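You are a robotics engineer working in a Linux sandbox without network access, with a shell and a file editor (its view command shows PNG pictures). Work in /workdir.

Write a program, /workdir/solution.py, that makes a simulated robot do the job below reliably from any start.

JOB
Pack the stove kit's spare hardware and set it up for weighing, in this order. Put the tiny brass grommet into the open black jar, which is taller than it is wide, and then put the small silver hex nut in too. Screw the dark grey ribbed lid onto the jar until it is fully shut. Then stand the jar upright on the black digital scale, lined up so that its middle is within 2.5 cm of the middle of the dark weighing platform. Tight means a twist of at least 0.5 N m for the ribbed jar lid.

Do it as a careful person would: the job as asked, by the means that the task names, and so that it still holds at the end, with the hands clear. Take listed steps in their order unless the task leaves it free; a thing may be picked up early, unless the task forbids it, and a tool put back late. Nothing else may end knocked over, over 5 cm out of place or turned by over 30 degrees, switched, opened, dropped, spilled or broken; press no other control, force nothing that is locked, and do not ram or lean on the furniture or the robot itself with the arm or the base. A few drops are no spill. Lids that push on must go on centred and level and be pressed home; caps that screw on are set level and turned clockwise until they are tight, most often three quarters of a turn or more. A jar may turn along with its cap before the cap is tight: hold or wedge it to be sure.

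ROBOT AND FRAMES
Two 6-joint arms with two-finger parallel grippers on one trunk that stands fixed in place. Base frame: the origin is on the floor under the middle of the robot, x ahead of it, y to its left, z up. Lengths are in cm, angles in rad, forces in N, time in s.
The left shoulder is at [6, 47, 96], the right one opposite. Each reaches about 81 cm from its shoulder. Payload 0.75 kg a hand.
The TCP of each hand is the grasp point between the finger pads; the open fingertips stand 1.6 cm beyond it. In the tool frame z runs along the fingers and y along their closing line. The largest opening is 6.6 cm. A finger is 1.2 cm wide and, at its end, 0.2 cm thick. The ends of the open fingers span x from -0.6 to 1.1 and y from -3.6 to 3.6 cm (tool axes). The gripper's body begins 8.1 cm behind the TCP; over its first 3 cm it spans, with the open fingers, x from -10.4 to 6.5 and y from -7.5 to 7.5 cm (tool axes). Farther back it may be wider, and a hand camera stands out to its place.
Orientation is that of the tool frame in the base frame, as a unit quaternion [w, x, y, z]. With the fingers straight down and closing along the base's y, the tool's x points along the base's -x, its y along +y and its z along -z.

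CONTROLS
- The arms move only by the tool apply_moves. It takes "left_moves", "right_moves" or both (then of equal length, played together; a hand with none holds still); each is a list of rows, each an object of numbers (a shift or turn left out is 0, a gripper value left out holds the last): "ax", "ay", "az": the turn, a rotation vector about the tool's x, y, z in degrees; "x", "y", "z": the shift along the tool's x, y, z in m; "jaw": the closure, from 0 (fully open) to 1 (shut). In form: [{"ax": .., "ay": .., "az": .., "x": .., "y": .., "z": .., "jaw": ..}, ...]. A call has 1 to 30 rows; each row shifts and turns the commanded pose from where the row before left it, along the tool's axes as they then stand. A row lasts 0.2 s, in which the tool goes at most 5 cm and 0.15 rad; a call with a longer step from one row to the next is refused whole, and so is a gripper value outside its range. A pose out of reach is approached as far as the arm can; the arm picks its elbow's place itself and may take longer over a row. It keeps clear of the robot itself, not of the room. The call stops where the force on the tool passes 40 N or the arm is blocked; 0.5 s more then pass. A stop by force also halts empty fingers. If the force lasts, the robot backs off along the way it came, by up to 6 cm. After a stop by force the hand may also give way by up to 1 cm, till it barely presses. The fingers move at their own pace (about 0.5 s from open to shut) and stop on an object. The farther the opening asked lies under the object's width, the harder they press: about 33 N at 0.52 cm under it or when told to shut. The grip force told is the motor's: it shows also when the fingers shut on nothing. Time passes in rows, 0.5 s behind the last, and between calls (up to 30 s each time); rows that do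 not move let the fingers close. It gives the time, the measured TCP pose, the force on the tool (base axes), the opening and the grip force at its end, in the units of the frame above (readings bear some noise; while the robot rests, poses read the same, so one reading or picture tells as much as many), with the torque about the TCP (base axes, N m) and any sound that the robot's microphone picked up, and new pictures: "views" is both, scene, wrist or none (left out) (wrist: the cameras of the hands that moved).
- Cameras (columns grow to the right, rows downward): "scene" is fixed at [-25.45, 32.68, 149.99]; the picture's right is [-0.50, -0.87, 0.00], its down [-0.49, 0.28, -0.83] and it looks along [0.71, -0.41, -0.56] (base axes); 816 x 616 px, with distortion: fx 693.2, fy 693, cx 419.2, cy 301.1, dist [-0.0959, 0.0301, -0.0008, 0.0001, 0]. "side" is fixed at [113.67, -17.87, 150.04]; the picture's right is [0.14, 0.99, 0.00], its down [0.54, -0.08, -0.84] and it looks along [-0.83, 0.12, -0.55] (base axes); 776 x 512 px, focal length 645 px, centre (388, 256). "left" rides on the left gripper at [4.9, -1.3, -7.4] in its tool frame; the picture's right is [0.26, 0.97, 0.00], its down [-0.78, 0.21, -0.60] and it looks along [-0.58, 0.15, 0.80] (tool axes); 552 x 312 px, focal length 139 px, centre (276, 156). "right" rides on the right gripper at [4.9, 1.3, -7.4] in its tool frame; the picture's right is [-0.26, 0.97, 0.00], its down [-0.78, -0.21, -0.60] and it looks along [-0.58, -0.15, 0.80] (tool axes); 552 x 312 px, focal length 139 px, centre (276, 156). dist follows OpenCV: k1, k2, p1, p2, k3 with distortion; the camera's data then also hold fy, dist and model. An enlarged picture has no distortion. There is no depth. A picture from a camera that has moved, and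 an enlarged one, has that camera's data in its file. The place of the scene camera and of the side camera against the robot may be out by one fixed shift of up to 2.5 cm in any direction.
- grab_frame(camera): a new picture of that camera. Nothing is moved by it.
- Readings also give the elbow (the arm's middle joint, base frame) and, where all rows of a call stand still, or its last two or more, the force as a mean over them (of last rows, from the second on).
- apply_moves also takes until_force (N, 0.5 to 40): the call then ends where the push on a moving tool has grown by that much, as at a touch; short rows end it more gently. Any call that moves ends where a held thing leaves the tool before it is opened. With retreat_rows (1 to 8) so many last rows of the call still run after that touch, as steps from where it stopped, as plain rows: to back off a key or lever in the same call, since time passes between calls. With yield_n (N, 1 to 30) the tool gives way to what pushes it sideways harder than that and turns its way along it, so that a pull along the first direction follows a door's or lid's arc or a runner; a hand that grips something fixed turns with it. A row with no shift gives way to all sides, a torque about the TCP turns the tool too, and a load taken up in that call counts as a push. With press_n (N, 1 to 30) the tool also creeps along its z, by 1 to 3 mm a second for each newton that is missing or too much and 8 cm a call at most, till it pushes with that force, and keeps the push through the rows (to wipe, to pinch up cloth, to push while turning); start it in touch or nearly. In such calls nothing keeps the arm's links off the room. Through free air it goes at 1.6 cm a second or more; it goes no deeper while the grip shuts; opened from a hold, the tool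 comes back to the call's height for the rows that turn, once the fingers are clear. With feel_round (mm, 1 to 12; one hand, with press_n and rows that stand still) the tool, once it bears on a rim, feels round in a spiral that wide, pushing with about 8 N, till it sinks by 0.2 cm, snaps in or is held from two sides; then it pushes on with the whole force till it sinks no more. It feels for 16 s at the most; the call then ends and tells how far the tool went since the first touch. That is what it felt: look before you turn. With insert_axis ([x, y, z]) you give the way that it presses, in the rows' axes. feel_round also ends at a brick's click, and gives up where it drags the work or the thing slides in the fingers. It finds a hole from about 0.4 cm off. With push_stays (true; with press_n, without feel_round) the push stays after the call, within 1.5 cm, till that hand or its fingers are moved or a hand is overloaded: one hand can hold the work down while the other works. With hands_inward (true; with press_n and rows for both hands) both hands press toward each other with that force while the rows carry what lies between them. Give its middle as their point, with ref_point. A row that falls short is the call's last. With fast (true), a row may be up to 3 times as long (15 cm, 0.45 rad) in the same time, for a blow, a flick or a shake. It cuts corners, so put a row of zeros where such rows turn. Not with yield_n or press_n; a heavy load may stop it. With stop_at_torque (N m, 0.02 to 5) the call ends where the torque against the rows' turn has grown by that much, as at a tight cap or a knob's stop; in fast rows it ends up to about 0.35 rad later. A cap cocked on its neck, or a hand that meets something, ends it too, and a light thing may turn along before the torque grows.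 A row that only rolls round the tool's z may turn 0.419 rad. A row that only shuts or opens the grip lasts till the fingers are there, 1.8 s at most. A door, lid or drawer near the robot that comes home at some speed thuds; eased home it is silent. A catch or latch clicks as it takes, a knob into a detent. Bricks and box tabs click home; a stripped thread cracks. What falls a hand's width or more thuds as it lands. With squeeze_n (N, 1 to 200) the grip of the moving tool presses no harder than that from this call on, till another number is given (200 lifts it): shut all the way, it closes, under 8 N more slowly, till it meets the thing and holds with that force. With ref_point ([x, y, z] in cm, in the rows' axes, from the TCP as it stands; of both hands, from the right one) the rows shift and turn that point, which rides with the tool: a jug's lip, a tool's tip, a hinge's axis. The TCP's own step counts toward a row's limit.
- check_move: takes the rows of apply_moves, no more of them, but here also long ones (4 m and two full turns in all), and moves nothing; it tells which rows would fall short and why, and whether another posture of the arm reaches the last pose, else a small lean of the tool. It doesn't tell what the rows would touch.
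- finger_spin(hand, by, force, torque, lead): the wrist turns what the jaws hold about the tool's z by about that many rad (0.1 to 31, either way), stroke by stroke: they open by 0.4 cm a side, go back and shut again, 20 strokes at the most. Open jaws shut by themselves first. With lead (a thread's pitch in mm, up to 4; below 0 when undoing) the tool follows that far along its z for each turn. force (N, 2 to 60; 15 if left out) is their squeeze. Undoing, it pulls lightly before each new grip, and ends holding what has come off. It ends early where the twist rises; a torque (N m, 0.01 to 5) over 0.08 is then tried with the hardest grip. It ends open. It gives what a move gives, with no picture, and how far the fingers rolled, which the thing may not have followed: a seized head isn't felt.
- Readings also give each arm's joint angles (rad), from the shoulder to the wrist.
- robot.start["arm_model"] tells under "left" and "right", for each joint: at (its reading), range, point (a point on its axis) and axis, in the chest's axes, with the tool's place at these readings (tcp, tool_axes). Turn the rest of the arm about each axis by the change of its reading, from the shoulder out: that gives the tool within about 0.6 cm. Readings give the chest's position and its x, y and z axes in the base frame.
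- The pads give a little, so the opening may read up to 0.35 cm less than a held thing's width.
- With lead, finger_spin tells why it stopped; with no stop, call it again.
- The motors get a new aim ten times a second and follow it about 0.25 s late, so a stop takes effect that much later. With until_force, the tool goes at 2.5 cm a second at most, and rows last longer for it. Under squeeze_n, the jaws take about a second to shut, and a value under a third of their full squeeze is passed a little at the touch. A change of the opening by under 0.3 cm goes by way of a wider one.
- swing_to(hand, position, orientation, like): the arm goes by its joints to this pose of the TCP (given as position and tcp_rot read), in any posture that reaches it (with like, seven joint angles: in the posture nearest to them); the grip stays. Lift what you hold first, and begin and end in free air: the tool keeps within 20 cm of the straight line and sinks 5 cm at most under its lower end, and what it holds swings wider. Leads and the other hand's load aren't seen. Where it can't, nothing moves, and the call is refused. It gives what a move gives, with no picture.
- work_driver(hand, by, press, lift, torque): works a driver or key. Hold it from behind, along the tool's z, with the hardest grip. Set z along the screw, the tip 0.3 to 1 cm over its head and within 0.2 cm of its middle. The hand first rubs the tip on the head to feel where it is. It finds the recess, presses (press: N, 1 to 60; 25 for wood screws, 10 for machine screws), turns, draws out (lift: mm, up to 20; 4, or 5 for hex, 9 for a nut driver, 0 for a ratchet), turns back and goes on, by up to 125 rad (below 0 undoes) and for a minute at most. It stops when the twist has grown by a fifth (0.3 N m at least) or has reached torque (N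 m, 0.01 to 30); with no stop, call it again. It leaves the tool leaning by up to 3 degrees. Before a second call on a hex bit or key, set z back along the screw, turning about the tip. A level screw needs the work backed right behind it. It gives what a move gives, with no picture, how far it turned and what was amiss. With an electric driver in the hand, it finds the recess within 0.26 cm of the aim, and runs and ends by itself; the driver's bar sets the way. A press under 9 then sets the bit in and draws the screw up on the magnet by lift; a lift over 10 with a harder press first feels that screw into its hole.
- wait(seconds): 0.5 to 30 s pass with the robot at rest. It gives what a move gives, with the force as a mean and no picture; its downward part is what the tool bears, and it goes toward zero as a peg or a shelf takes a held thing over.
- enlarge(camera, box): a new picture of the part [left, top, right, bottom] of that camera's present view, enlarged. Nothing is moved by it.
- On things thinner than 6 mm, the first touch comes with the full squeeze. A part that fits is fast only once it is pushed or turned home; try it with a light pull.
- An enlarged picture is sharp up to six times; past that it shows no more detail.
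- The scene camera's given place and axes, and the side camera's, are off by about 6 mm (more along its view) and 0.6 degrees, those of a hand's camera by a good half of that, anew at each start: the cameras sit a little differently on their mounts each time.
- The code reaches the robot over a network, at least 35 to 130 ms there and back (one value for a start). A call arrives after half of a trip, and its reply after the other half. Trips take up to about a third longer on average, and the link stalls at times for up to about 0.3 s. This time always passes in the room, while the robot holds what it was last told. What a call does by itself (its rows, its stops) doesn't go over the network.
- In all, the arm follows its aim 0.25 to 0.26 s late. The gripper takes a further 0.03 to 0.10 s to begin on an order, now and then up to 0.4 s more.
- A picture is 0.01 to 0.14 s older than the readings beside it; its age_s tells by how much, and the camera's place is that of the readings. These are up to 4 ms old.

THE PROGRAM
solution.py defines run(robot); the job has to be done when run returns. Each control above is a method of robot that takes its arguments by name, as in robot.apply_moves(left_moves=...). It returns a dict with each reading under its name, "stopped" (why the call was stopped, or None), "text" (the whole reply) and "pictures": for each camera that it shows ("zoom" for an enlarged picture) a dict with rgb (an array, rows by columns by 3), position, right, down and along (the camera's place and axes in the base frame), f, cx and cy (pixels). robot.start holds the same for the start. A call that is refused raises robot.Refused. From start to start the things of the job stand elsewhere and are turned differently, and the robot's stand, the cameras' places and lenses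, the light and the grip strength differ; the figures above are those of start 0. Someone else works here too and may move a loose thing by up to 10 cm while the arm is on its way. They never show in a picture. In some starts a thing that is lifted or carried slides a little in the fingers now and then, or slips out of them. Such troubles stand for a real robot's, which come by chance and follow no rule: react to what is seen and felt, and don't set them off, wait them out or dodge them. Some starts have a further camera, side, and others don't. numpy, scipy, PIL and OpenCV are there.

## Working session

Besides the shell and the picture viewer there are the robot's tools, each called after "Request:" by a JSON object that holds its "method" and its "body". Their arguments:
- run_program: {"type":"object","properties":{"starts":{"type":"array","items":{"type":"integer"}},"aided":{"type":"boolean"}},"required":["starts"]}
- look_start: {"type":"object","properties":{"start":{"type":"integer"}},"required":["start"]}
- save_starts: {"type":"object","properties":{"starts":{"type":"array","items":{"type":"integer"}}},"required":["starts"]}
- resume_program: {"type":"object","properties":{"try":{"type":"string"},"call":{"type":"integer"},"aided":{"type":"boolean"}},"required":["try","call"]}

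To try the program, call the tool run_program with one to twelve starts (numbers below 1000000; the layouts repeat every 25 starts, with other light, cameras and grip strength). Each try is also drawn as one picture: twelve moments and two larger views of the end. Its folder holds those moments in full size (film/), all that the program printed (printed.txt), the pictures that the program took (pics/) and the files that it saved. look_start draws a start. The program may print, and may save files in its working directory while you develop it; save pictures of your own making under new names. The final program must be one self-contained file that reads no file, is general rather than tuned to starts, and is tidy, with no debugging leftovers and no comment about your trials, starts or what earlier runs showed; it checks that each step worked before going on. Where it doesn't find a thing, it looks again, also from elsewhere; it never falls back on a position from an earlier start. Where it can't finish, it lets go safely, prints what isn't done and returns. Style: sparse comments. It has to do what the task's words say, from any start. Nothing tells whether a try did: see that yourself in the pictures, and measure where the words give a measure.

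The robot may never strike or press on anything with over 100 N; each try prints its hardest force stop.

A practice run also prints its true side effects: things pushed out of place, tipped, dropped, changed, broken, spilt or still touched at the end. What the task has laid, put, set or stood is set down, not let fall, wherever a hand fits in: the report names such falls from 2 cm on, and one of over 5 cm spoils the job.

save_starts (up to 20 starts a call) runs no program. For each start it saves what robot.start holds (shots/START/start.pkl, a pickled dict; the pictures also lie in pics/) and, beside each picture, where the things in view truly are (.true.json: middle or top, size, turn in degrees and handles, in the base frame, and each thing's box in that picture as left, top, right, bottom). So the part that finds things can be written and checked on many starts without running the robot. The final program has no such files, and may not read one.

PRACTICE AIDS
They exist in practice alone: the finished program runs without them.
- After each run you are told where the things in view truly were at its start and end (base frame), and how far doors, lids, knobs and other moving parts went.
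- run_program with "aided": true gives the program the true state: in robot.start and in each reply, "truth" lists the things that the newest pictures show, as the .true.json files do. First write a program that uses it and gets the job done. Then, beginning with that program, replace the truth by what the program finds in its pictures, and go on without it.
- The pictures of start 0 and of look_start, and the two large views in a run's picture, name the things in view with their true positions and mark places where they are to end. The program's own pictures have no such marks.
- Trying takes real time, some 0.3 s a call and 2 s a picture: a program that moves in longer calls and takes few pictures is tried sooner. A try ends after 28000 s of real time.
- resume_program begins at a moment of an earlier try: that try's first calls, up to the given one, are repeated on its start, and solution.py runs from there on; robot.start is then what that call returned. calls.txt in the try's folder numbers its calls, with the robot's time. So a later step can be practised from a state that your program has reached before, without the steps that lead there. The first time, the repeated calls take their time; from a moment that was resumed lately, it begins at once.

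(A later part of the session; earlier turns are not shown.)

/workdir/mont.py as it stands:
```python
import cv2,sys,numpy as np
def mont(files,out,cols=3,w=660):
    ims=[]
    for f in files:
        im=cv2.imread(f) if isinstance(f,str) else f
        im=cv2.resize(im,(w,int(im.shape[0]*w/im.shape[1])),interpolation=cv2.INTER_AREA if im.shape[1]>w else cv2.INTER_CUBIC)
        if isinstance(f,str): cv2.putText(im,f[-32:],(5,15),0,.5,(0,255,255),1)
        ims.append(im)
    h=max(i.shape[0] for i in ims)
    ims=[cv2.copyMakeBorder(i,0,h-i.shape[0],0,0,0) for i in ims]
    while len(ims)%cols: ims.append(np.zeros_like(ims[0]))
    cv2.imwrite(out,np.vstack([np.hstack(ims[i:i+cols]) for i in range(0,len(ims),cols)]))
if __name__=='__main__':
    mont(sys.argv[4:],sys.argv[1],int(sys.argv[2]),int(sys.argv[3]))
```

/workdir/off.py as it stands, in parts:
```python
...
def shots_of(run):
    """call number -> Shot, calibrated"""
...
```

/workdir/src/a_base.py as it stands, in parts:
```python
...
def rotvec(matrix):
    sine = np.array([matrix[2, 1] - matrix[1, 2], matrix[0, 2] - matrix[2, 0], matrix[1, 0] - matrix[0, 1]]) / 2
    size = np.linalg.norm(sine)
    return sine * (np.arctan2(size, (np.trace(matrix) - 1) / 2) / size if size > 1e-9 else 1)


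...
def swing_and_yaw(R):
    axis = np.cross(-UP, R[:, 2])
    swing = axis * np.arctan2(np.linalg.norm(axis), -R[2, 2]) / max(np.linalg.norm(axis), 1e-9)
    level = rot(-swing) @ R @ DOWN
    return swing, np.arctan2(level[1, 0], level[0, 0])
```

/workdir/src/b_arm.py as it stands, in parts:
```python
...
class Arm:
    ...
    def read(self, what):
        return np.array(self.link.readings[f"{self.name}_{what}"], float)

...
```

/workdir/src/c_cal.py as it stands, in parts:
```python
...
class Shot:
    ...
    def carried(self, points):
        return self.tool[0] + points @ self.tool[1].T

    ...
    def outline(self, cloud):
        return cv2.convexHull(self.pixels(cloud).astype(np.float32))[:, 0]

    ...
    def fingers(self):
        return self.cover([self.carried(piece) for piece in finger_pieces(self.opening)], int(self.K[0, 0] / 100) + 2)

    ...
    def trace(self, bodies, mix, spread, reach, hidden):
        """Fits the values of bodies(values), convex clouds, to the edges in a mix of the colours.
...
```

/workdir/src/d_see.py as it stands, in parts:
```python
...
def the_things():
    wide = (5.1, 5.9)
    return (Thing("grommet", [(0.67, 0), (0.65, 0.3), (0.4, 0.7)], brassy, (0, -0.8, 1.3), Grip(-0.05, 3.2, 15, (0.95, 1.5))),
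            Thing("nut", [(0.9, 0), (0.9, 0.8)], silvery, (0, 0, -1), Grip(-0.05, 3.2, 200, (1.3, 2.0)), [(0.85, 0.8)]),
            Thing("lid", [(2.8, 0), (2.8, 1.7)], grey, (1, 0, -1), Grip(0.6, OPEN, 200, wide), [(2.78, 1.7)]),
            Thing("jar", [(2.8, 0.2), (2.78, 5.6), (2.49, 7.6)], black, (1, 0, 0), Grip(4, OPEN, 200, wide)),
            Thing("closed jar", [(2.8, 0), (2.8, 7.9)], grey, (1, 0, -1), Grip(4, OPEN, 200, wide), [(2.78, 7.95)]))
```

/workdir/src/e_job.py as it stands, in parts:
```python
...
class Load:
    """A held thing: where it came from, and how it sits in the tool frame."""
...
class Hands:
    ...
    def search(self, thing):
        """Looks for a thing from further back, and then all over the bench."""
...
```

```bash
cd /workdir && cat src/f_run.py dev.py off.py pic.py seg.py rep.py
```

```text
class Job(Hands):
    """The steps of the job."""

    # Heights over the bench of the lid's lower edge as it rests on the thread, and of the turning fingertips.
    SEAT, TURNING = 6.4, 7.1
    # Twists in N m beyond the wrist's friction: the one aimed at, and the one that will do if the jar slips first.
    TIGHT, TIGHT_ENOUGH = 0.8, 0.62

    def __init__(self, robot):
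        super().__init__(robot)
        self.grommet, self.nut, self.lid, self.jar, self.closed = the_things()
        self.scale, self.turned = Scale(), 0.0

    def survey(self):
        self.calibrate()
        self.loose = [self.grommet, self.nut, self.lid, self.jar]
        for thing in self.loose:
            thing.p = thing.candidates(self.shots, self.bench)[0][0]
        if not self.scale.find(self.shots, self.bench):
            raise Trouble("the scale wasn't found")

    def over_jar(self, arm, height, roll=0.0):
        """Measures the jar's mouth with the camera straight above it."""
        def plan():
            R = facing(arm.bearing(self.jar.p) + roll)
            return self.grip_pose(self.jar.p - 4.3 * R[:, 0], R, height)

        self.hover(arm, self.jar, plan)

    def put_in(self, part):
        jar = self.jar
        self.bring(jar, lambda p: self.nearest(p).distance(p) - 57)
        arm = self.nearest(jar.p)
        self.bring(part, lambda p: arm.distance(p) - 67)
        self.pick(arm, part)
        try:
            self.over_jar(arm, 11)
            p, R = self.grip_pose(jar.p, self.lean_for(arm, jar.p, jar.height + 0.8), jar.height + 0.8)
            arm.move(self.in_reach(arm, p + 1.5 * UP, R), (p, R), pace=2)
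            arm.settle(0.1)
            self.check_load(arm)
            arm.move((p + (3.7 - 0.9 * arm.opening) * R[:, 2], R), pace=0.7, free=False)
        except Trouble:
            if arm.opening > 0.6 or gap(arm.pose[0], jar.p) > 2:
                raise
        if arm.opening > 0.6 and arm.miss()[0][2] < -0.8:
            raise Trouble("the fingers didn't get into the jar")
        self.let_go(arm, arm.opening + 0.45)
        self.loose.remove(part)
        arm.send([{}] * 3)
        if arm.jaws(0.3, 5) > 0.9:
            raise Trouble(f"the {part.name} is still between the fingers")
        p, R = arm.goal
        arm.move(self.in_reach(arm, p - 4 * R[:, 2], R), pace=1, free=False)
        self.over_jar(arm, 14)
        if self.spot(arm, part):
            self.loose.append(part)
            raise Trouble(f"the {part.name} lies beside the jar")

    def off_both_hands(self, p):
        """How far a place is from where one hand can turn the lid while the other holds the jar."""
        near, far = sorted(arm.distance(p) for arm in self.arms)
        return max(near - 53, far - 72.5)

    def lid_on_jar(self, arm, R):
        """Measures the lid on the jar from above: notes its place and gives its height and tilt."""
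        lid, jar = self.lid, self.jar
        arm.move(self.in_reach(arm, *self.grip_pose(jar.p, R, 10, 0)), pace=1.5, free=False)
        top, face = jar.p + (self.SEAT + lid.height) * UP, lid.traced - lid.height * UP
        shot = self.close_up(self.shot(arm), top + face, 1.8)
        values, share = shot.trace(lambda v: [top + v[:3] + face @ rot([v[3], v[4], 0]).T], lid.mix,
                                   [0.5, 0.5, 0.3, 0.15, 0.15], 0.8, shot.fingers())
        if share < 0.5:
            raise Trouble("the lid isn't seen on the jar")
        jar.p = jar.p + np.r_[values[:2], 0]
        return values[2], np.hypot(*values[3:])

    def set_lid(self):
        lid, jar = self.lid, self.jar
        self.bring(jar, self.off_both_hands)
        arm = self.nearest(jar.p)
        self.bring(lid, lambda p: arm.distance(p) - 62)
        self.pick(arm, lid)
        load = arm.load
        self.over_jar(arm, 12, wrap(swing_and_yaw(load.axes.T)[1] - arm.bearing(load.origin)))
        if self.off_both_hands(jar.p) > 1:
            raise Trouble("the jar has been moved away")
        shot = self.shot(arm)
        if not load.remeasure(self.close_up(shot, load.cloud(shot), 1.3)):
            raise Trouble("the lid isn't seen between the fingers")
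        p, R = load.pose(arm, jar.p + (jar.height + 0.4) * UP)
        arm.move(self.in_reach(arm, p + 2 * UP, R), (p, R), pace=1.5)
        arm.settle(0.06)
        self.check_load(arm)
        arm.move(load.pose(arm, jar.p + (self.SEAT - 0.1) * UP), pace=0.4, free=False)
        if arm.miss()[0][2] < -0.7:
            raise Trouble("the lid didn't go down over the neck")
        self.let_go(arm, OPEN)
        self.loose.remove(lid)
        if self.lid_on_jar(arm, R)[1] > 0.08:
            raise Trouble("the lid sits askew")

    def holding_pose(self, holder, place, back, height, tilt=1.257):
        R = facing(holder.bearing(place), tilt)
        return place - R @ TIP - back * heading(holder.bearing(place)) + height * UP, R

    def hold_jar(self, holder):
        """Takes the jar from the side, low enough to leave the lid free."""
        place = self.jar.p
        start = self.holding_pose(holder, place, 12, 16, 1.53)
        holder.jaws(OPEN)
        holder.swing(holder.solve(*start, np.array([holder.bearing(place), 0.1, 2.2, 0, -0.7, 0])))
        holder.move(self.holding_pose(holder, place, 6.5, 6), pace=2.5)
        holder.settle(0.2, 3)
        shot = self.close_up(self.shot(holder), self.closed.cloud + place, 1.4)
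        shift, share = shot.trace(lambda v: [self.closed.cloud + place + v], self.jar.mix, [0.4] * 3, 0.9, shot.fingers())
        if share < 0.3:
            raise Trouble("the holding hand doesn't see the jar")
        place = place + shift
        holder.move(self.holding_pose(holder, place, 3.5, 4.6), pace=1.5)
        holder.settle(0.15, 4)
        holder.move(self.holding_pose(holder, place, -0.55, 4.6), pace=1.2, free=False)
        holder.settle(0.2, 2)
        if not self.jar.grip.width[0] < holder.jaws(0) < self.jar.grip.width[1]:
            raise Trouble("the jar isn't held")

    def leave_jar(self, holder, parked):
        holder.jaws(OPEN)
        if np.abs(holder.joints - parked).max() > 0.2:
            p, R = holder.goal
            place = np.r_[p[:2], self.bench]
            holder.move((p - 5 * heading(holder.bearing(p)) + UP, R), pace=1.5, free=False)
            holder.move(self.holding_pose(holder, place, 10, 16, 1.53), pace=2.5)
            holder.swing(parked)

    def turn_lid(self, arm, yaw):
        """Turns the lid clockwise in short strokes, which keep clear of the holding fingers, till it is tight."""
        own = arm.bearing(self.jar.p)
        yaw = own + np.clip(wrap(yaw - own), -2.25, 2.7)

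        def pose(angle, lift):
            return self.grip_pose(self.jar.p, facing(yaw + angle), self.TURNING + lift, 0)

        way_in, drag = [pose(0.15, 1.5)], None
        for _ in range(14):
            arm.move(*way_in, pose(0.15, 0), pace=1.2)
            arm.settle(0.15, 3)
            if not self.lid.grip.width[0] < arm.jaws(0) < self.lid.grip.width[1]:
                raise Trouble("the lid wasn't gripped for turning")
            twists = []
            for angle in np.linspace(0, -0.65, 5):
                arm.move(pose(angle, -0.3), pace=1, free=False)
                twists.append(arm.read("moment")[2] - (drag or 0))
                self.turned += 0.16
                slipping = len(twists) > 1 and 0.35 < twists[-2] > twists[-1] - 0.08
                if twists[-1] > self.TIGHT or slipping:
                    if max(twists) < self.TIGHT_ENOUGH:
                        raise Trouble("the jar slips in the holding hand")
                    return
            drag = np.clip(np.median(twists), 0, 0.2) if drag is None else drag
            arm.jaws(6.3)
            way_in = [pose(-0.65, 0.55), pose(0.15, 0.55)]
        raise Trouble("the lid turns without getting tight")

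    def tighten(self):
        arm = self.nearest(self.jar.p)
        holder = self.other(arm)
        self.park(holder)
        parked, R = holder.aim, facing(holder.bearing(self.jar.p))
        arm.move(self.in_reach(arm, *self.grip_pose(self.jar.p, R, 10, 0)))
        try:
            self.hold_jar(holder)
            self.lid_on_jar(arm, R)
            self.turn_lid(arm, holder.bearing(self.jar.p))
        finally:
            arm.jaws(OPEN)
            arm.move(self.in_reach(arm, *self.grip_pose(self.jar.p, arm.goal[1], 10, 0)), pace=1.2, free=False)
            self.leave_jar(holder, parked)
        if self.lid_on_jar(arm, R)[1] > 0.08 or self.turned < 2:
            raise Trouble("the lid has jammed askew")
        self.closed.p, self.loose = self.jar.p, [self.closed]

    def weigh(self):
        jar, scale = self.closed, self.scale
        arm = self.nearest(scale.p)
        self.bring(jar, lambda p: arm.distance(p) - max(arm.distance(scale.p), 60))

        def orient():
            R = self.lean_for(arm, scale.p, jar.grip.height + 1.2)
            if R is None:
                raise Trouble("the scale is out of reach")
            return rot(UP * (arm.bearing(jar.p) - arm.bearing(scale.p))) @ R

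        self.look_at_scale(arm)
        self.pick(arm, jar, orient)
        front = np.r_[(scale.p - 15 * heading(scale.yaw))[:2], scale.p[2]]
        self.carry(arm, front, scale.p)
        shot = self.shot(arm)
        if not scale.measure(shot, arm.load.cloud(shot)):
            raise Trouble("the scale isn't where it was")
        self.set_down(arm, scale.p)
        self.rise(arm)
        shot = self.shot(arm)
        self.close_up(shot, jar.cloud + scale.p, 2)
        scale.measure(shot, jar.cloud + scale.p)
        self.look_at_scale(arm)

    def look_at_scale(self, arm):
        scale = self.scale
        self.travel(arm, *self.in_reach(arm, scale.p - 11 * heading(arm.bearing(scale.p)) + 15 * UP, facing(arm.bearing(scale.p), 0.3)))
        shot = self.shot(arm)
        self.close_up(shot, self.closed.cloud + scale.p, 2)
        if not scale.find([shot], self.bench):
            raise Trouble("the scale wasn't found")


def attempt(job, step):
    for _ in range(5):
        try:
            step()
            return True
        except Trouble as trouble:
            print(f"Trouble: {trouble}.")
            for _ in range(3):
                try:
                    job.recover()
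                    break
                except Trouble as further:
                    print(f"Trouble: {further}.")
            if isinstance(trouble, Lost):
                break
    return False


def run(robot):
    job = Job(robot)
    steps = [("looking over the bench", job.survey),
             ("putting the grommet into the jar", lambda: job.put_in(job.grommet)),
             ("putting the nut into the jar", lambda: job.put_in(job.nut)),
             ("setting the lid on", job.set_lid),
             ("screwing the lid tight", job.tighten),
             ("standing the jar on the scale", job.weigh)]
    while steps and attempt(job, steps[0][1]):
        steps.pop(0)
    attempt(job, lambda: [job.park(arm) for arm in job.arms])
    print("Not done: " + "; ".join(name for name, _ in steps) + "." if steps else "The job is done.")
import pickle,time,sys,glob,os,numpy as np,traceback
np.set_printoptions(precision=2,suppress=True,linewidth=220)
def load(d='/workdir/src'):
    import types
    m=types.ModuleType('core');sys.modules['core']=m
    src=''.join(open(f).read() for f in sorted(glob.glob(d+'/*.py')))
    exec(compile(src,'core_all.py','exec'),m.__dict__);m.SRC=src;return m
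class Spy:
    def __init__(s,robot):
        s._r=robot;s.start=robot.start;s.Refused=robot.Refused;s.log=[];s.base=0;s.out=open('out.txt','w',buffering=1);s.truth={}
    def note(s,*a): print('#',*[round(float(x),3) if isinstance(x,(float,np.floating)) else x for x in a],file=s.out)
    def __getattr__(s,n):
        def f(**k):
            try: r=getattr(s._r,n)(**k)
            except s.Refused as e: print('REFUSED',n,e,file=s.out);raise
            s.log.append(dict(n=n,k=k,r=r))
            h='left' if 'left_moves' in k or k.get('hand')=='left' else 'right'
            if 'left_position' in r:
                ex=[l for l in r['text'].split('\n') if not l.startswith(('left_','right_','chest','time_s','left joints','right joints'))]
                o={a:b for a,b in k.items() if 'moves' not in a and a not in('position','orientation','like','hand','squeeze_n')}
                print(s.base+len(s.log),r['time_s'],n[:5],h[0],len(k.get(h+'_moves',[])),o or '',r[h+'_position'],'F',r[h+'_ft_force'],'M',r[h+'_moment'][2],'w',r[h+'_gripper_width'],r[h+'_grip_force'],*(['!!']+ex if ex else []),file=s.out)
            elif 'truth' in r and n=='grab_frame':
                T=r['truth'];T=T.get('things',T) if isinstance(T,dict) else T
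                print(s.base+len(s.log),'truth',*[(t['name'][-4:],t['centre'],t['yaw'],t['tilt']) for t in T if t['name'] in('ribbed jar lid','black parts jar','nut','brass grommet')],file=s.out)
            return r
        return f
    def save(s,**extra): pickle.dump((s.start,s.log,extra),open('log.pkl','wb'))
def checkpoint(job,name):
    spy=job.link.robot;rd=job.link.readings;job.link.robot=None;job.link.readings=None
    spy.note('CHECKPOINT',name,'call',spy.base+len(spy.log),'time',rd['time_s'])
    pickle.dump((job,spy.base+len(spy.log),rd),open('cp_%s.pkl'%name,'wb'));job.link.robot=spy;job.link.readings=rd
def restore(spy,path):
    job,n,rd=pickle.load(open(path,'rb'));spy.base=n;job.link.robot=spy
    job.link.readings=spy.start if 'left_position' in spy.start else rd
    return job
def instrument(C,spy):
    def brief(x):
        if isinstance(x,(C.Arm,C.Thing)): return x.name
        if isinstance(x,np.ndarray): return str(x) if x.ndim==1 else 'R(yaw %.2f tilt %.2f)'%(C.swing_and_yaw(x)[1],np.linalg.norm(C.swing_and_yaw(x)[0])) if x.shape==(3,3) else ''
        if isinstance(x,(float,np.floating)): return '%.3f'%x
        if isinstance(x,(tuple,list)): return '('+' '.join(map(brief,x))+')'
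        return str(x) if isinstance(x,(int,bool,str,np.bool_)) else ''
    def after(cls,name,say):
        f=getattr(cls,name)
        def g(self,*a,**k):
            r=f(self,*a,**k);say(self,a,r);return r
        setattr(cls,name,g)
    def before(cls,name):
        f=getattr(cls,name)
        def g(self,*a,**k):
            spy.note('>>',name,*map(brief,a));return f(self,*a,**k)
        setattr(cls,name,g)
    after(C.Shot,'trace',lambda s,a,r:spy.note('trace',spy.base+len(spy.log),np.array2string(r[0],precision=3),r[1]))
    after(C.Thing,'candidates',lambda s,a,r:spy.note('cand',s.name,*['%s %.2f'%(p[:2],c) for p,c in r[:2]]))
    after(C.Scale,'find',lambda s,a,r:spy.note('scale',r,s.p,s.yaw))
    after(C.Arm,'move',lambda s,a,r:spy.note('  miss',*s.miss(),'h',s.pose[0][2]-spy.job.bench,'q5',s.joints[4]))
    after(C.Arm,'settle',lambda s,a,r:spy.note('  settled',r,*s.miss()))
    for n in [n for n,f in vars(C.Job).items() if callable(f) and n[0]!='_' and n not in('holding_pose','off_both_hands')]+['pick','search','carry','set_down','recover','bring']: before(C.Job,n)
    def say(*a): print(*a);spy.note('PRINT',*a)
    C.print=say
def run(robot,resume=None,skip=0,hook=None):
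    C=load();spy=Spy(robot);instrument(C,spy);t0=time.time()
    open('core_all.py','w').write(C.SRC)
    Job=C.Job;count=[0];attempt=C.attempt
    def make(robot):
        C.Job=Job;spy.job=restore(spy,resume) if resume else Job(robot);return spy.job
    C.Job=make
    def att(job,step):
        count[0]+=1
        if count[0]<=skip: return True
        ok=attempt(job,step)
        if ok and count[0]<7: checkpoint(job,str(count[0]))
        return ok
    C.attempt=att
    if hook: hook(C,spy)
    try: C.run(spy)
    except Exception: traceback.print_exc(file=spy.out);traceback.print_exc()
    finally:
        spy.note('real',time.time()-t0);spy.save(fix=[a.fix for a in spy.job.arms],z=spy.job.bench)
import dev,pickle,numpy as np,cv2,glob,json
C=dev.load()
from core import *
class Fake:
    class Refused(Exception): pass
    def __init__(s,start): s.start=start
def replay(run):
    start,log,extra=pickle.load(open(run+'/log.pkl','rb'))
    L=Link(Fake(start));arms=[Arm(L,'left'),Arm(L,'right')]
    shots=[]
    for i,e in enumerate(log):
        r=e['r']
        if 'left_position' in r: L.readings=r
        if e['n'] in('grab_frame','enlarge'):
            a=arms[e['k']['camera']=='right']
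            s=Shot(a,r['pictures']['zoom' if e['n']=='enlarge' else a.name]);s.zoom=e['n']=='enlarge';s.n=i+1;shots.append(s)
    return L,arms,shots,extra,log
def truth(s):
    out={}
    for f in glob.glob(f'/workdir/shots/{s}/pics/*.true.json'):
        for t in json.load(open(f))['things']: out[t['name']]=t
    return out
import re
def shots_of(run):
    """call number -> Shot, calibrated"""
    run=glob.glob('/workdir/runs/'+run)[0]
    start,log,extra=pickle.load(open(run+'/log.pkl','rb'))
    cps=sorted(glob.glob(run+'/cp_*.pkl'))
    if 'arm_model' not in start or not cps:
        cps=re.findall(r"/workdir/runs/[^']*pkl",open(run+'/solution.py').read())
    job=pickle.load(open(cps[0],'rb'))[0]
    first=[i for i,e in enumerate(log) if 'left_position' in e['r'] or 'truth' in e['r']][0]
    base=int(re.search(r'^(\d+) ',open(run+'/out.txt').read(),re.M).group(1))-first-1
    job.link.readings=start;out={}
    for i,e in enumerate(log):
        r=e['r']
        if 'left_position' in r: job.link.readings=r
        if e['n'] in('grab_frame','enlarge') and e['k']['camera'] in('left','right'):
            a=job.arms[e['k']['camera']=='right']
            s=Shot(a,r['pictures']['zoom' if e['n']=='enlarge' else a.name]);s.zoom=e['n']=='enlarge';out[base+i+1]=s
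    return job,out
"""pic.py run n n n ... : pictures of these call numbers (from log.pkl), brightened"""
import sys,pickle,cv2,numpy as np,glob,re
from mont import mont
ims=[];run=None
for a in sys.argv[1:]:
    if not a.isdigit():
        run=glob.glob('runs/'+a)[0];start,log,extra=pickle.load(open(run+'/log.pkl','rb'))
        base=int(re.search(r'^(\d+) ',open(run+'/out.txt').read(),re.M).group(1));first=[i for i,e in enumerate(log) if 'left_position' in e['r'] or 'truth' in e['r']][0];base-=first+1;continue
    e=log[int(a)-base-1];P=e['r']['pictures'];im=list(P.values())[0]['rgb']
    im=np.clip((im/255.)**.65*255,0,255).astype(np.uint8)[...,::-1].copy();cv2.putText(im,run[5:]+' '+a,(5,15),0,.5,(0,255,255),1);ims.append(im)
mont(ims,'v/a.png',min(3,len(ims)) if len(ims)!=4 else 2,552)
"""seg.py run from to : condensed log between call numbers"""
import sys,glob,re
d=glob.glob('runs/'+sys.argv[1])[0];a,b=int(sys.argv[2]),int(sys.argv[3]);n=0;out=[]
for l in open(d+'/out.txt'):
    l=l.rstrip()
    if re.match(r'\d',l): n=int(l.split()[0])
    if not a<=n<=b or '>> bring' in l: continue
    if ' truth ' in l:
        for k in sys.argv[4:] or ('mmet','nut'): l=re.sub(r"\('%s'[^)]*\) ?"%k,'',l)
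        l=l.replace("'",'').replace(', ',' ')
    m=re.match(r'(\d+) \S+ (apply|swing) (.) (\d+) .*F (\[.*?\]) M (\S+) w (\S+) (\S+)(.*)',l)
    if m: l='%s%s w%s%s'%(m.group(1),m.group(3),m.group(7),m.group(9));out.append(l);continue
    if l.startswith('#   '): out[-1:]=[(out[-1] if out else '')+' '+re.sub(r'\s+',' ',l[4:])];continue
    out.append(l)
print('\n'.join(out))
"""rep.py run-glob : brief of each run"""
import sys,glob,re
for d in sorted(sum((glob.glob('runs/'+a) for a in sys.argv[1:]),[])):
    L=open(d+'/out.txt').read().split('\n');print('==',d,[l for l in L if l.startswith('# real')])
    tw=[];on=False;last=''
    for l in L:
        if l.startswith('# >> turn_lid'): on=True
        elif l.startswith('# >>'): on=False
        m=re.match(r'(\d+) \S+ apply . 5 .* M (\S+) w 5',l)
        if on and m: tw.append(float(m.group(2)))
        if re.match(r'\d',l): last=l.split()[0]
        if '!!' in l: print('  ',l.split()[0],l.split('!!')[1][:150])
        if 'PRINT' in l or 'Error' in l or '>> search' in l: print('  ',last,l[:150])
    print('   twist',len(tw),tw[-5:],'shares',' '.join('%s:%.2f'%(l.split()[2],float(l.split()[-1])) for l in L if l.startswith('# trace') and float(l.split()[-1])<.8))
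```

```bash
cd /workdir && python3 seg.py 015_start5 100 135; python3 pic.py 015_start5 115 123 015_start6 162 015_start9 179 204; cat solution.py
```

```text
100 truth ( jar [39.1 15.5 89.8] 169.0 0) ( lid [43.0 3.0 86.8] -90.0 0)
# cand lid [42.8  3. ] 0.87 [ 43.6 -10.6] 0.23
# cand jar [39.  15.2] 0.84 [67.8 41.4] 0.14
# cand nut [48.  19.6] 0.17 [ 47.6 -24.4] 0.05
# CHECKPOINT 3 call 100 time 165.5
# >> set_lid
# >> pick left lid
101l w6.58
102l w6.58 miss [-0.19 -0.07 -0.12] 0.004 h 11.285 q5 1.443
103 truth ( jar [39.1 15.5 89.8] 169.0 0) ( lid [43.0 3.0 86.8] -90.0 0)
# cand jar [48.8  9. ] 0.17 [47.8 13.2] 0.06
# cand lid [42.8  2.6] 0.87 [57.8 -8.6] 0.22
# trace 104 [0.205 0.09 ] 0.977
105l w6.58
106l w6.58 miss [ 0.1 -0.03 0.01] 0.004 h 4.047 q5 1.442 settled True [ 0.1 -0.03 0.01] 0.004
107l w6.58 miss [ 0.03 -0.01 0.12] 0.003 h 2.147 q5 1.384 settled True [ 0.03 -0.01 0.12] 0.003
108l w5.5
109l w5.5 miss [ 0.13 -0.06 -0.01] 0.003 h 3.474 q5 1.419
# >> over_jar left 12 0.002
110l w5.5 miss [ 0.08 -0.01 0.27] 0.009 h 12.731 q5 1.442
111l w5.5 miss [0.28 0.17 0.06] 0.006 h 13.539 q5 1.611
112 truth ( jar [39.1 15.5 89.8] 169.0 0) ( lid [42.1 12.3 98.3] -84.0 5)
# cand jar [39.2 15.2] 0.84 [52.2 11.2] 0.17
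# trace 113 [0.009 0.008] 0.927
114 truth ( jar [39.1 15.5 89.8] 169.0 0) ( lid [42.1 12.4 98.3] -84.0 5)
# trace 115 [ 0.067 -0.116  0.22  -0.203] 0.726
116l w5.5 miss [ 0.03 -0.04 0.44] 0.009 h 9.889 q5 1.571
117l w5.5
118l w5.5 settled True [-0.03 0.02 -0.07] 0.004
119l w5.5 miss [-0.06 0.04 -0.65] 0.017 h 9.286 q5 1.522
120l w6.59
# >> lid_on_jar left R(yaw -0.76 tilt 0.12)
121l w6.59 miss [ 0.06 -0.09 -0.03] 0.005 h 11.634 q5 1.611
122 truth ( jar [39.2 15.5 89.8] 170.0 0) ( lid [39.4 15.4 93.8] -86.0 17)
# trace 123 [-0.232 -0.057  0.386  0.093 -0.189] 0.568
# PRINT Trouble: the lid sits askew.
# >> recover
124l w6.59 miss [ 0.02 -0.08 0.04] 0.006 h 12.961 q5 1.655
# >> set_lid
# >> pick left lid
125l w6.59
126l w6.59 miss [ 0.03 -0.08 -0.07] 0.007 h 11.167 q5 1.424
127 truth ( jar [39.2 15.5 89.8] 170.0 0) ( lid [39.4 15.4 93.8] -86.0 17)
# cand jar [49.4 11.6] 0.23 [53.6 12.6] 0.21
# cand lid [60.6  2. ] 0.18 [47.6 40. ] 0.18
# >> search lid
128l w6.59 miss [ 0.12 -0.11 0.14] 0.004 h 12.855 q5 1.487
129l w6.59 miss [ 0.03 -0.11 -0.04] 0.002 h 19.037 q5 1.587
130 truth ( jar [39.2 15.5 89.8] 170.0 0) ( lid [39.4 15.4 93.8] -86.0 17)
# cand jar [37.  16.6] 0.30 [22.4 12.4] 0.30
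# cand lid [43.  11.6] 0.23 [58.  -7.8] 0.19
131l w6.59 miss [ 0.1 -0.13 -0.09] 0.003 h 24.084 q5 1.602
132 truth ( jar [39.2 15.5 89.8] 170.0 0) ( lid [39.4 15.4 93.8] -86.0 17)
# cand jar [38.2 18.2] 0.51 [58.2 20.4] 0.15
# cand lid [40.4  9.6] 0.37 [65.8 18. ] 0.14
# trace 133 [ 0.709 -0.462] 0.4
134l w6.59 miss [ 0.17 -0.1 -0.12] 0.006 h 24.119 q5 1.534
135 truth ( jar [39.2 15.5 89.8] 170.0 0) ( lid [39.4 15.4 93.8] -86.0 17)
# cand jar [67.8 43.8] 0.16 [50.6 11.8] 0.12
# cand lid [40.6 13.8] 0.29 [ 25.2 -38. ] 0.19
import sys; sys.path.insert(0,'/workdir')
import dev
def run(robot): dev.run(robot)
```

View /workdir/v/a.png

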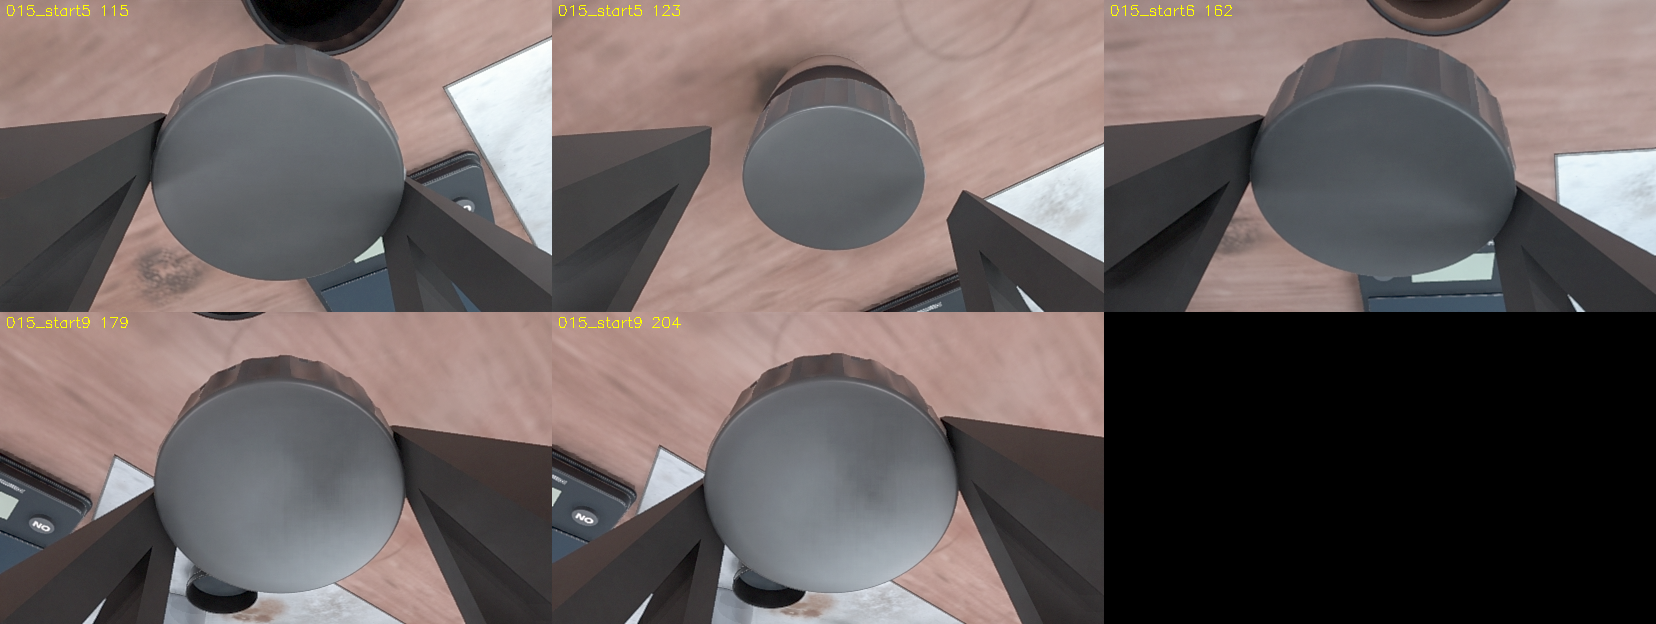

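```bash
cd /workdir && cat > t_lid.py <<'E'
from off import *
from mont import mont
import copy
ims=[]
for run,ns in (('015_start5',[115]),('015_start6',[162]),('015_start9',[179,204]),('015_start22',None)):
    job,S=shots_of(run)
    txt=open(glob.glob('runs/'+run)[0]+'/out.txt').read()
    if ns is None:
        ns=[int(m) for m in re.findall(r'# trace (\d+) \[\s*\S+\s+\S+\s+\S+\s+\S+\s*\] ',txt)]
    for n in ns:
        s=S[n]
        T=[l for l in txt.split('\n') if l.startswith('%d truth'%(n-1))][0]
        m=re.search(r"' lid', \[(.*?)\], (\S+), (\S+)\)",T);c=np.array(eval(m.group(1)))
        print(run,n,'truth',c,m.group(3),'tool',s.tool[0],'swing',swing_and_yaw(s.tool[1]),'lid in tool',s.tool[1].T@(c-s.tool[0]))
        im=s.rgb.astype(np.float32)
        mix=im@np.float32([1,0,-1])
        v=np.clip(mix*3+80,0,255).astype(np.uint8);v=cv2.cvtColor(v,cv2.COLOR_GRAY2BGR)
        v[s.fingers()]//=2
        ims+= [np.clip((im/255)**.65*255,0,255).astype(np.uint8)[...,::-1].copy(),v]
mont(ims,'v/a.png',4,450)
E
python3 t_lid.py
```

```text
015_start5 115 truth [42.1 12.4 98.3] 5 tool [42.24 11.95 99.34] swing (array([ 0.,  0., -0.]), np.float64(-0.7551116555743682)) lid in tool [0.41 0.23 1.04]
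015_start6 162 truth [46.4 11.1 97.8] 11 tool [46.71 10.96 99.26] swing (array([-0.04, -0.05,  0.  ]), np.float64(-0.3573282386136045)) lid in tool [0.43 0.05 1.44]
015_start9 179 truth [35.4  1.  98.5] 10 tool [35.64  1.02 99.98] swing (array([ 0.15, -0.1 ,  0.  ]), np.float64(1.016690303304317)) lid in tool [0.41 0.21 1.43]
015_start9 204 truth [35.5  1.2 98.5] 11 tool [35.71  1.12 99.97] swing (array([ 0.15, -0.1 ,  0.  ]), np.float64(1.0186581540696695)) lid in tool [0.31 0.23 1.44]
015_start22 116 truth [35.  14.6 98.1] 3 tool [34.72 14.61 99.73] swing (array([-0.  , -0.01,  0.  ]), np.float64(-0.8438657987184364)) lid in tool [-0.18  0.19  1.63]
```

View /workdir/v/a.png

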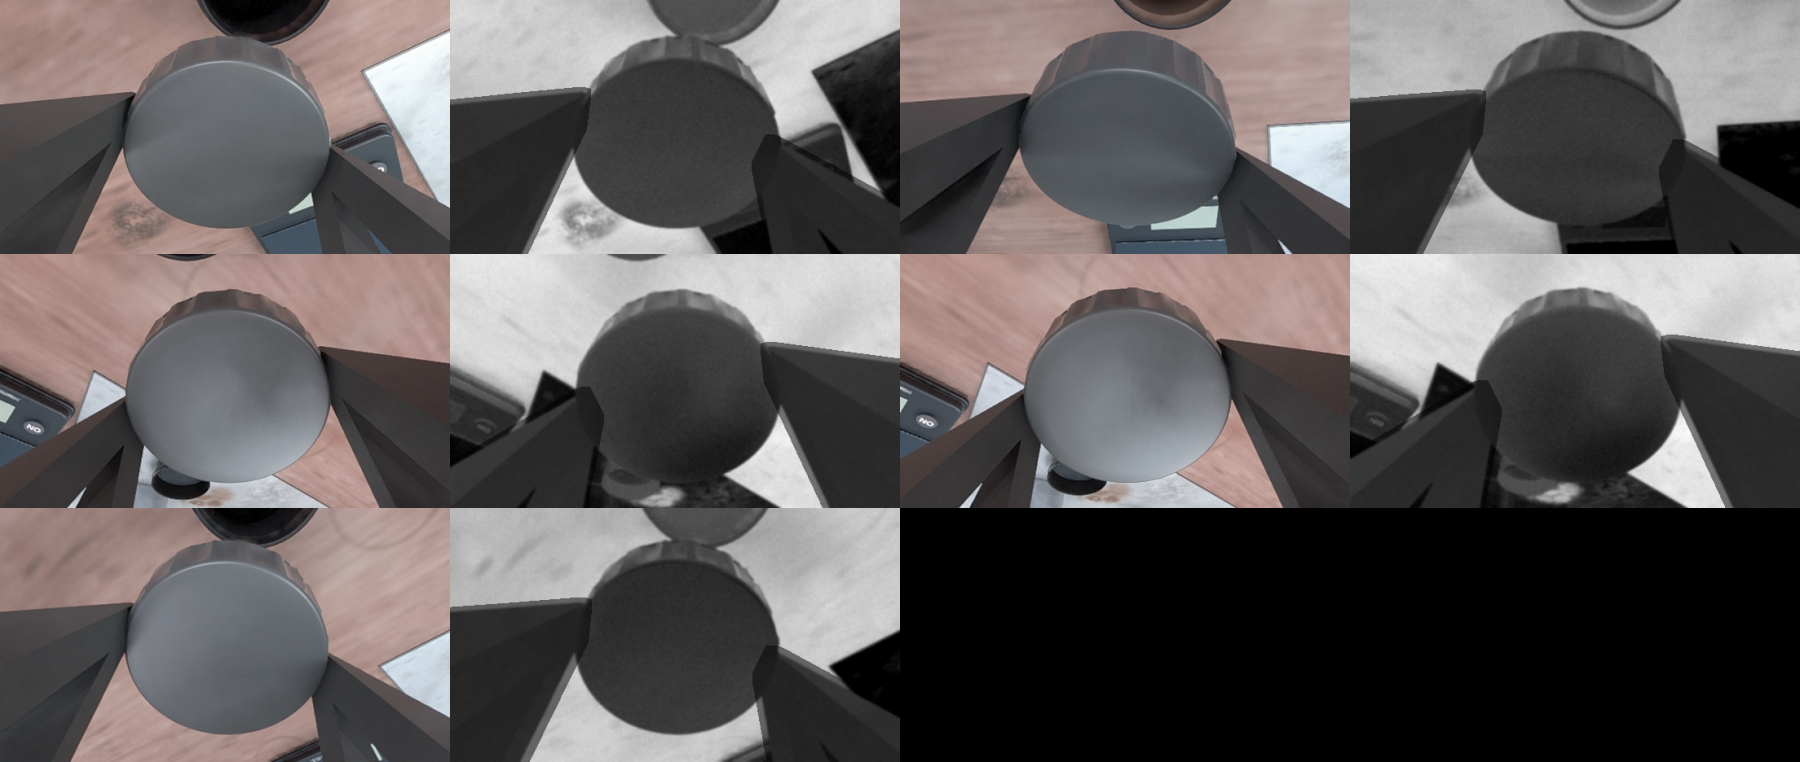

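```bash
cd /workdir && cat > t_lid.py <<'E'
from off import *
from mont import mont
import copy
ims=[]
rng=np.random.default_rng(0)
for run,ns in (('015_start5',[115]),('015_start6',[162]),('015_start9',[179,204]),('015_start22',[116])):
    job,S=shots_of(run)
    start,log,extra=pickle.load(open('runs/'+run+'/log.pkl','rb'))
    txt=open(glob.glob('runs/'+run)[0]+'/out.txt').read()
    lid=the_things()[2]
    for n in ns:
        s=S[n]
        # last grip before n
        k=max(i for i,e in enumerate(log[:n]) if e['n']=='apply_moves' and any(r.get('jaw')==1.0 for m in e['k'].values() if isinstance(m,list) for r in m))
        job.link.readings=log[k]['r']
        t=[l for l in txt.split('\n') if ' truth ' in l and int(l.split()[0])<k][-1]
        c=np.array(eval(re.search(r"' lid', \[(.*?)\]",t).group(1)));lid.p=np.r_[c[:2],job.bench]
        load=Load(lid,*s.arm.pose)
        print(run,n,'middle',load.middle,'lean',rotvec(load.axes@DOWN.T)[:2], load.axes[:,2])
        for mix in ((1,0,-1),(1,0,-.4),(1,-1,0)):
          out=[]
          for trial in range(8):
            d=rng.normal(size=4)*[.3,.1,.3,.12]*(trial>0)
            m0,A0=load.middle+d[:3],rot([0,d[3],0])@load.axes
            body,face=lid.cloud-.85*UP,lid.traced-.85*UP
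            def seat(v): return m0+v[:3],rot([0,v[3],0])@A0
            v,share=s.trace(lambda v:[s.carried(seat(v)[0]+body@seat(v)[1].T)],mix,[.3,.1,.3,.15],.8,s.fingers())
            m0,A0=seat(v)
            v2,share2=s.trace(lambda v:[s.carried(seat(v)[0]+b@seat(v)[1].T) for b in (body,face)],mix,[.3,.1,.3,.15],.2,s.fingers())
            out.append(np.r_[v+d,share,v+d+v2,share2])
            if trial==0 and mix==(1,0,-1):
                im=np.clip((s.rgb/255)**.65*255,0,255).astype(np.uint8)[...,::-1].copy()
                for b in (body,face): cv2.polylines(im,[s.outline(s.carried(seat(v2)[0]+b@seat(v2)[1].T)).astype(np.int32)],True,(0,255,0),1)
                ims.append(im)
          out=np.array(out);print('  ',mix,out[0],'sd',out.std(0))
mont(ims,'v/a.png',3,552)
E
python3 t_lid.py
```

```text
015_start5 115 middle [0.39 0.   1.28] lean [-0.03  0.08] [-0.09  0.   -1.  ]
   (1, 0, -1) [-0.32  0.02  0.06 -0.    0.78 -0.31  0.01  0.07 -0.02  0.7 ] sd [0.   0.   0.01 0.01 0.   0.   0.   0.   0.   0.  ]
   (1, 0, -0.4) [-0.32  0.01  0.08 -0.01  0.83 -0.32  0.02  0.01  0.02  0.83] sd [0. 0. 0. 0. 0. 0. 0. 0. 0. 0.]
   (1, -1, 0) [-0.32  0.02  0.07 -0.    0.74 -0.31  0.01  0.08 -0.02  0.65] sd [0.01 0.01 0.12 0.08 0.02 0.   0.02 0.13 0.09 0.02]
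015_start6 162 middle [ 0.28 -0.    1.46] lean [-0.04  0.24] [-0.24  0.01 -0.97]
   (1, 0, -1) [-0.17  0.03  0.09  0.02  0.78 -0.17  0.03  0.1   0.01  0.55] sd [0.   0.01 0.02 0.01 0.   0.   0.   0.01 0.   0.  ]
   (1, 0, -0.4) [-0.18  0.02  0.12  0.01  0.9  -0.16  0.03  0.09  0.01  0.79] sd [0.   0.   0.01 0.   0.   0.   0.   0.   0.   0.  ]
   (1, -1, 0) [-0.17  0.03  0.11  0.01  0.75 -0.17  0.03  0.1   0.01  0.52] sd [0.   0.   0.01 0.   0.   0.   0.   0.01 0.   0.  ]
015_start9 179 middle [ 0.5  -0.    1.35] lean [0. 0.] [-0.  0. -1.]
   (1, 0, -1) [-0.38  0.01 -0.01 -0.02  0.72 -0.38  0.   -0.04 -0.02  0.61] sd [0.03 0.01 0.11 0.13 0.   0.03 0.01 0.12 0.14 0.02]
   (1, 0, -0.4) [-0.38  0.02 -0.03 -0.02  0.88 -0.37  0.02 -0.06 -0.02  0.77] sd [0.   0.   0.01 0.01 0.   0.   0.   0.   0.   0.  ]
   (1, -1, 0) [-0.38  0.01 -0.01 -0.03  0.69 -0.38  0.   -0.04 -0.02  0.55] sd [0.   0.   0.02 0.01 0.   0.   0.   0.   0.   0.  ]
015_start9 204 middle [0.34 0.   1.27] lean [-0. -0.] [ 0.  0. -1.]
   (1, 0, -1) [-0.39 -0.03  0.02 -0.02  0.75 -0.38 -0.02  0.01 -0.03  0.63] sd [0.   0.03 0.09 0.08 0.01 0.01 0.03 0.08 0.07 0.03]
   (1, 0, -0.4) [-0.39 -0.02  0.01 -0.02  0.88 -0.37 -0.01 -0.01 -0.02  0.77] sd [0.   0.   0.01 0.   0.   0.   0.   0.   0.   0.  ]
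   (1, -1, 0) [-0.38 -0.03 -0.   -0.01  0.7  -0.38 -0.03  0.01 -0.02  0.56] sd [0.   0.   0.01 0.01 0.   0.   0.   0.   0.   0.  ]
015_start22 116 middle [-0.11  0.    1.66] lean [-0.03  0.06] [-0.07  0.   -1.  ]
   (1, 0, -1) [ 0.29 -0.   -0.01 -0.01  0.91  0.3  -0.   -0.03 -0.01  0.83] sd [0. 0. 0. 0. 0. 0. 0. 0. 0. 0.]
   (1, 0, -0.4) [ 0.29 -0.   -0.03 -0.    0.91  0.28  0.   -0.09  0.03  0.9 ] sd [0.13 0.08 0.08 0.09 0.08 0.13 0.08 0.06 0.08 0.13]
   (1, -1, 0) [ 0.29 -0.   -0.01 -0.01  0.86  0.3  -0.   -0.03 -0.01  0.77] sd [0. 0. 0. 0. 0. 0. 0. 0. 0. 0.]
```

View /workdir/v/a.png

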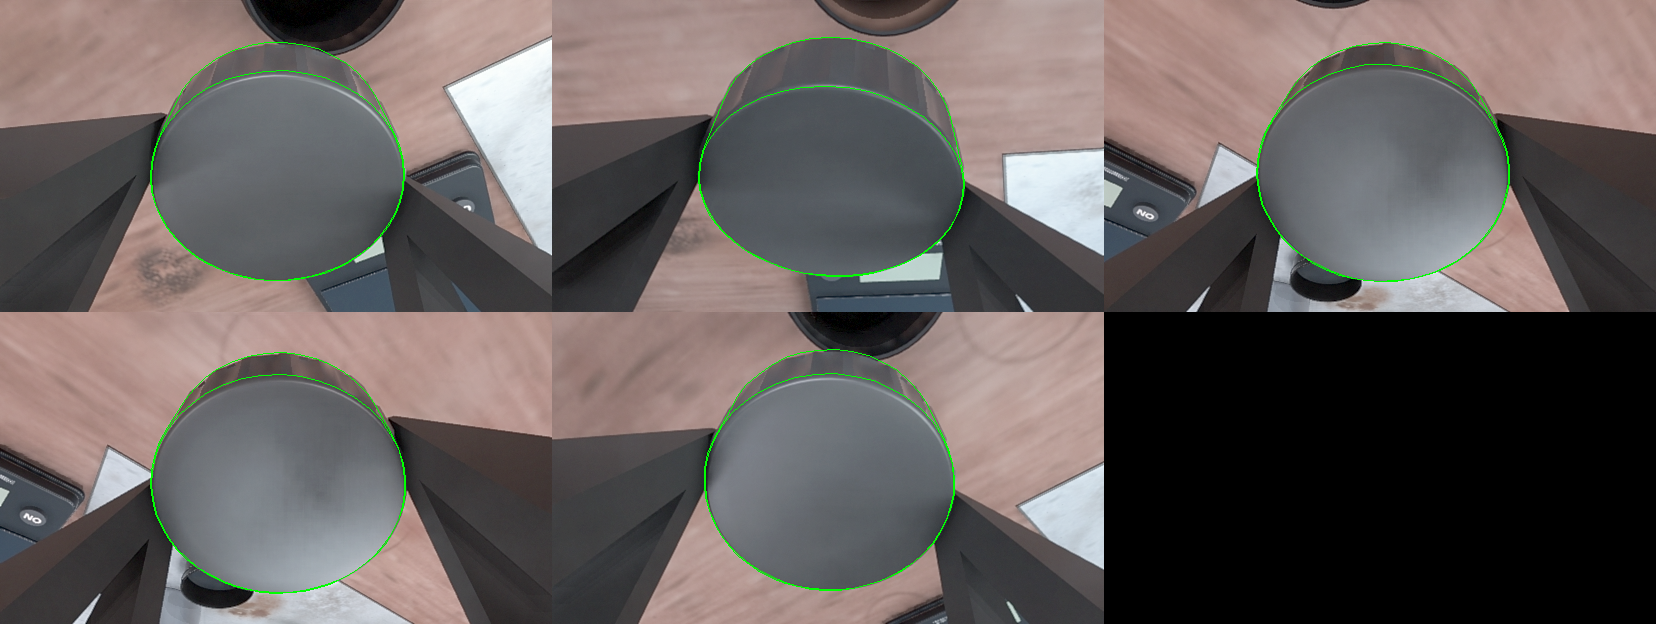

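```bash
cd /workdir && python3 seg.py 015_start22 200 235; grep -n "grab\|trace" runs/015_start22/out.txt | tail -5; python3 - <<'E'
import pickle
s,l,e=pickle.load(open('runs/015_start22/log.pkl','rb'))
print([(i+1,x['n']) for i,x in enumerate(l) if x['n'] in('grab_frame','enlarge') and i>200])
E
```

```text
200l w6.57 miss [0.16 0.08 0.16] 0.002 h 12.838 q5 1.319
201l w6.57 miss [0.14 0.16 0.05] 0.01 h 16.753 q5 1.26
202 truth ( jar [32.4 17.6 89.8] 21.0 0) ( lid [32.4 17.6 93.1] 5.0 0)
# scale True [61.8  14.6  87.88] 0.028
# >> pick left closed jar
204l w6.57
205l w6.57 miss [-0.09 0.03 0.62] 0.02 h 12.089 q5 0.759
206 truth ( jar [32.4 17.6 89.8] 21.0 0) ( lid [32.4 17.6 93.1] 5.0 0)
# cand closed jar [31.6 17.8] 0.87 [53.6 33.2] 0.51
# trace 207 [ 0.275 -0.132] 0.801
208l w6.57
209l w6.57 miss [-0.07 -0.05 -0.61] 0.019 h 11.018 q5 0.674
210l w6.57
211l w6.57
212l w6.57 settled True [-0.02 -0. -0.07] 0.004
213l w6.57 miss [-0.13 -0.15 -0.04] 0.01 h 5.843 q5 0.515
214l w6.57 settled True [-0.08 -0.11 -0.04] 0.01
215l w5.35
216l w5.35 miss [ 0.05 -0.15 0.34] 0.009 h 6.665 q5 0.555
# >> carry left [46.81 14.17 87.88] [61.8  14.6  87.88]
217l w5.35 miss [-0.01 -0.04 -0.3 ] 0.014 h 9.144 q5 1.103
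218 truth ( jar [62.2 14.3 93.1] 38.0 0) ( lid [62.2 14.3 96.4] 23.0 0)
# trace 218 [-0.    -0.251  0.008] 0.417
# >> set_down left [61.8  14.35 87.88]
219l w5.35 miss [-0.16 -0.04 0.27] 0.003 h 8.168 q5 1.079 settled True [-0.16 -0.04 0.27] 0.003
220l w5.35 miss [-0.13 -0.06 0.31] 0.005 h 7.636 q5 1.051
221l w5.35 miss [-0.06 0.01 -0.01] 0.007 h 7.649 q5 1.042
222l w5.35 miss [-0.15 0.06 -0.31] 0.015 h 7.65 q5 1.03
223l w6.61
224l w6.61 miss [-0.03 0.03 0.55] 0.002 h 12.493 q5 1.028
225 truth ( jar [62.3 13.9 91.6] 39.0 0) ( lid [62.3 13.9 94.9] 24.0 0)
# trace 226 [0.036 0.082 0.026] 0.317
# >> look_at_scale left
227l w6.61 miss [0.14 0.06 0.46] 0.001 h 16.345 q5 1.244
228 truth ( jar [62.3 13.9 91.6] 39.0 0) ( lid [62.3 13.9 94.9] 24.0 0)
# scale True [61.8  14.4  87.88] -0.002
# CHECKPOINT 6 call 229 time 359.6
230l w6.61 miss [-0.14 0.16 0.13] 0.009 h 23.874 q5 1.656
# PRINT The job is done.
# real 543.9
258:# trace 143 [ 0.199 -0.117  0.092  0.002  0.007] 0.875
363:# trace 199 [ 0.041 -0.249 -0.203 -0.001 -0.001] 0.957
380:# trace 207 [ 0.275 -0.132] 0.801
399:# trace 218 [-0.    -0.251  0.008] 0.417
414:# trace 226 [0.036 0.082 0.026] 0.317
[(202, 'grab_frame'), (203, 'enlarge'), (206, 'grab_frame'), (207, 'enlarge'), (218, 'grab_frame'), (225, 'grab_frame'), (226, 'enlarge'), (228, 'grab_frame'), (229, 'enlarge')]
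```

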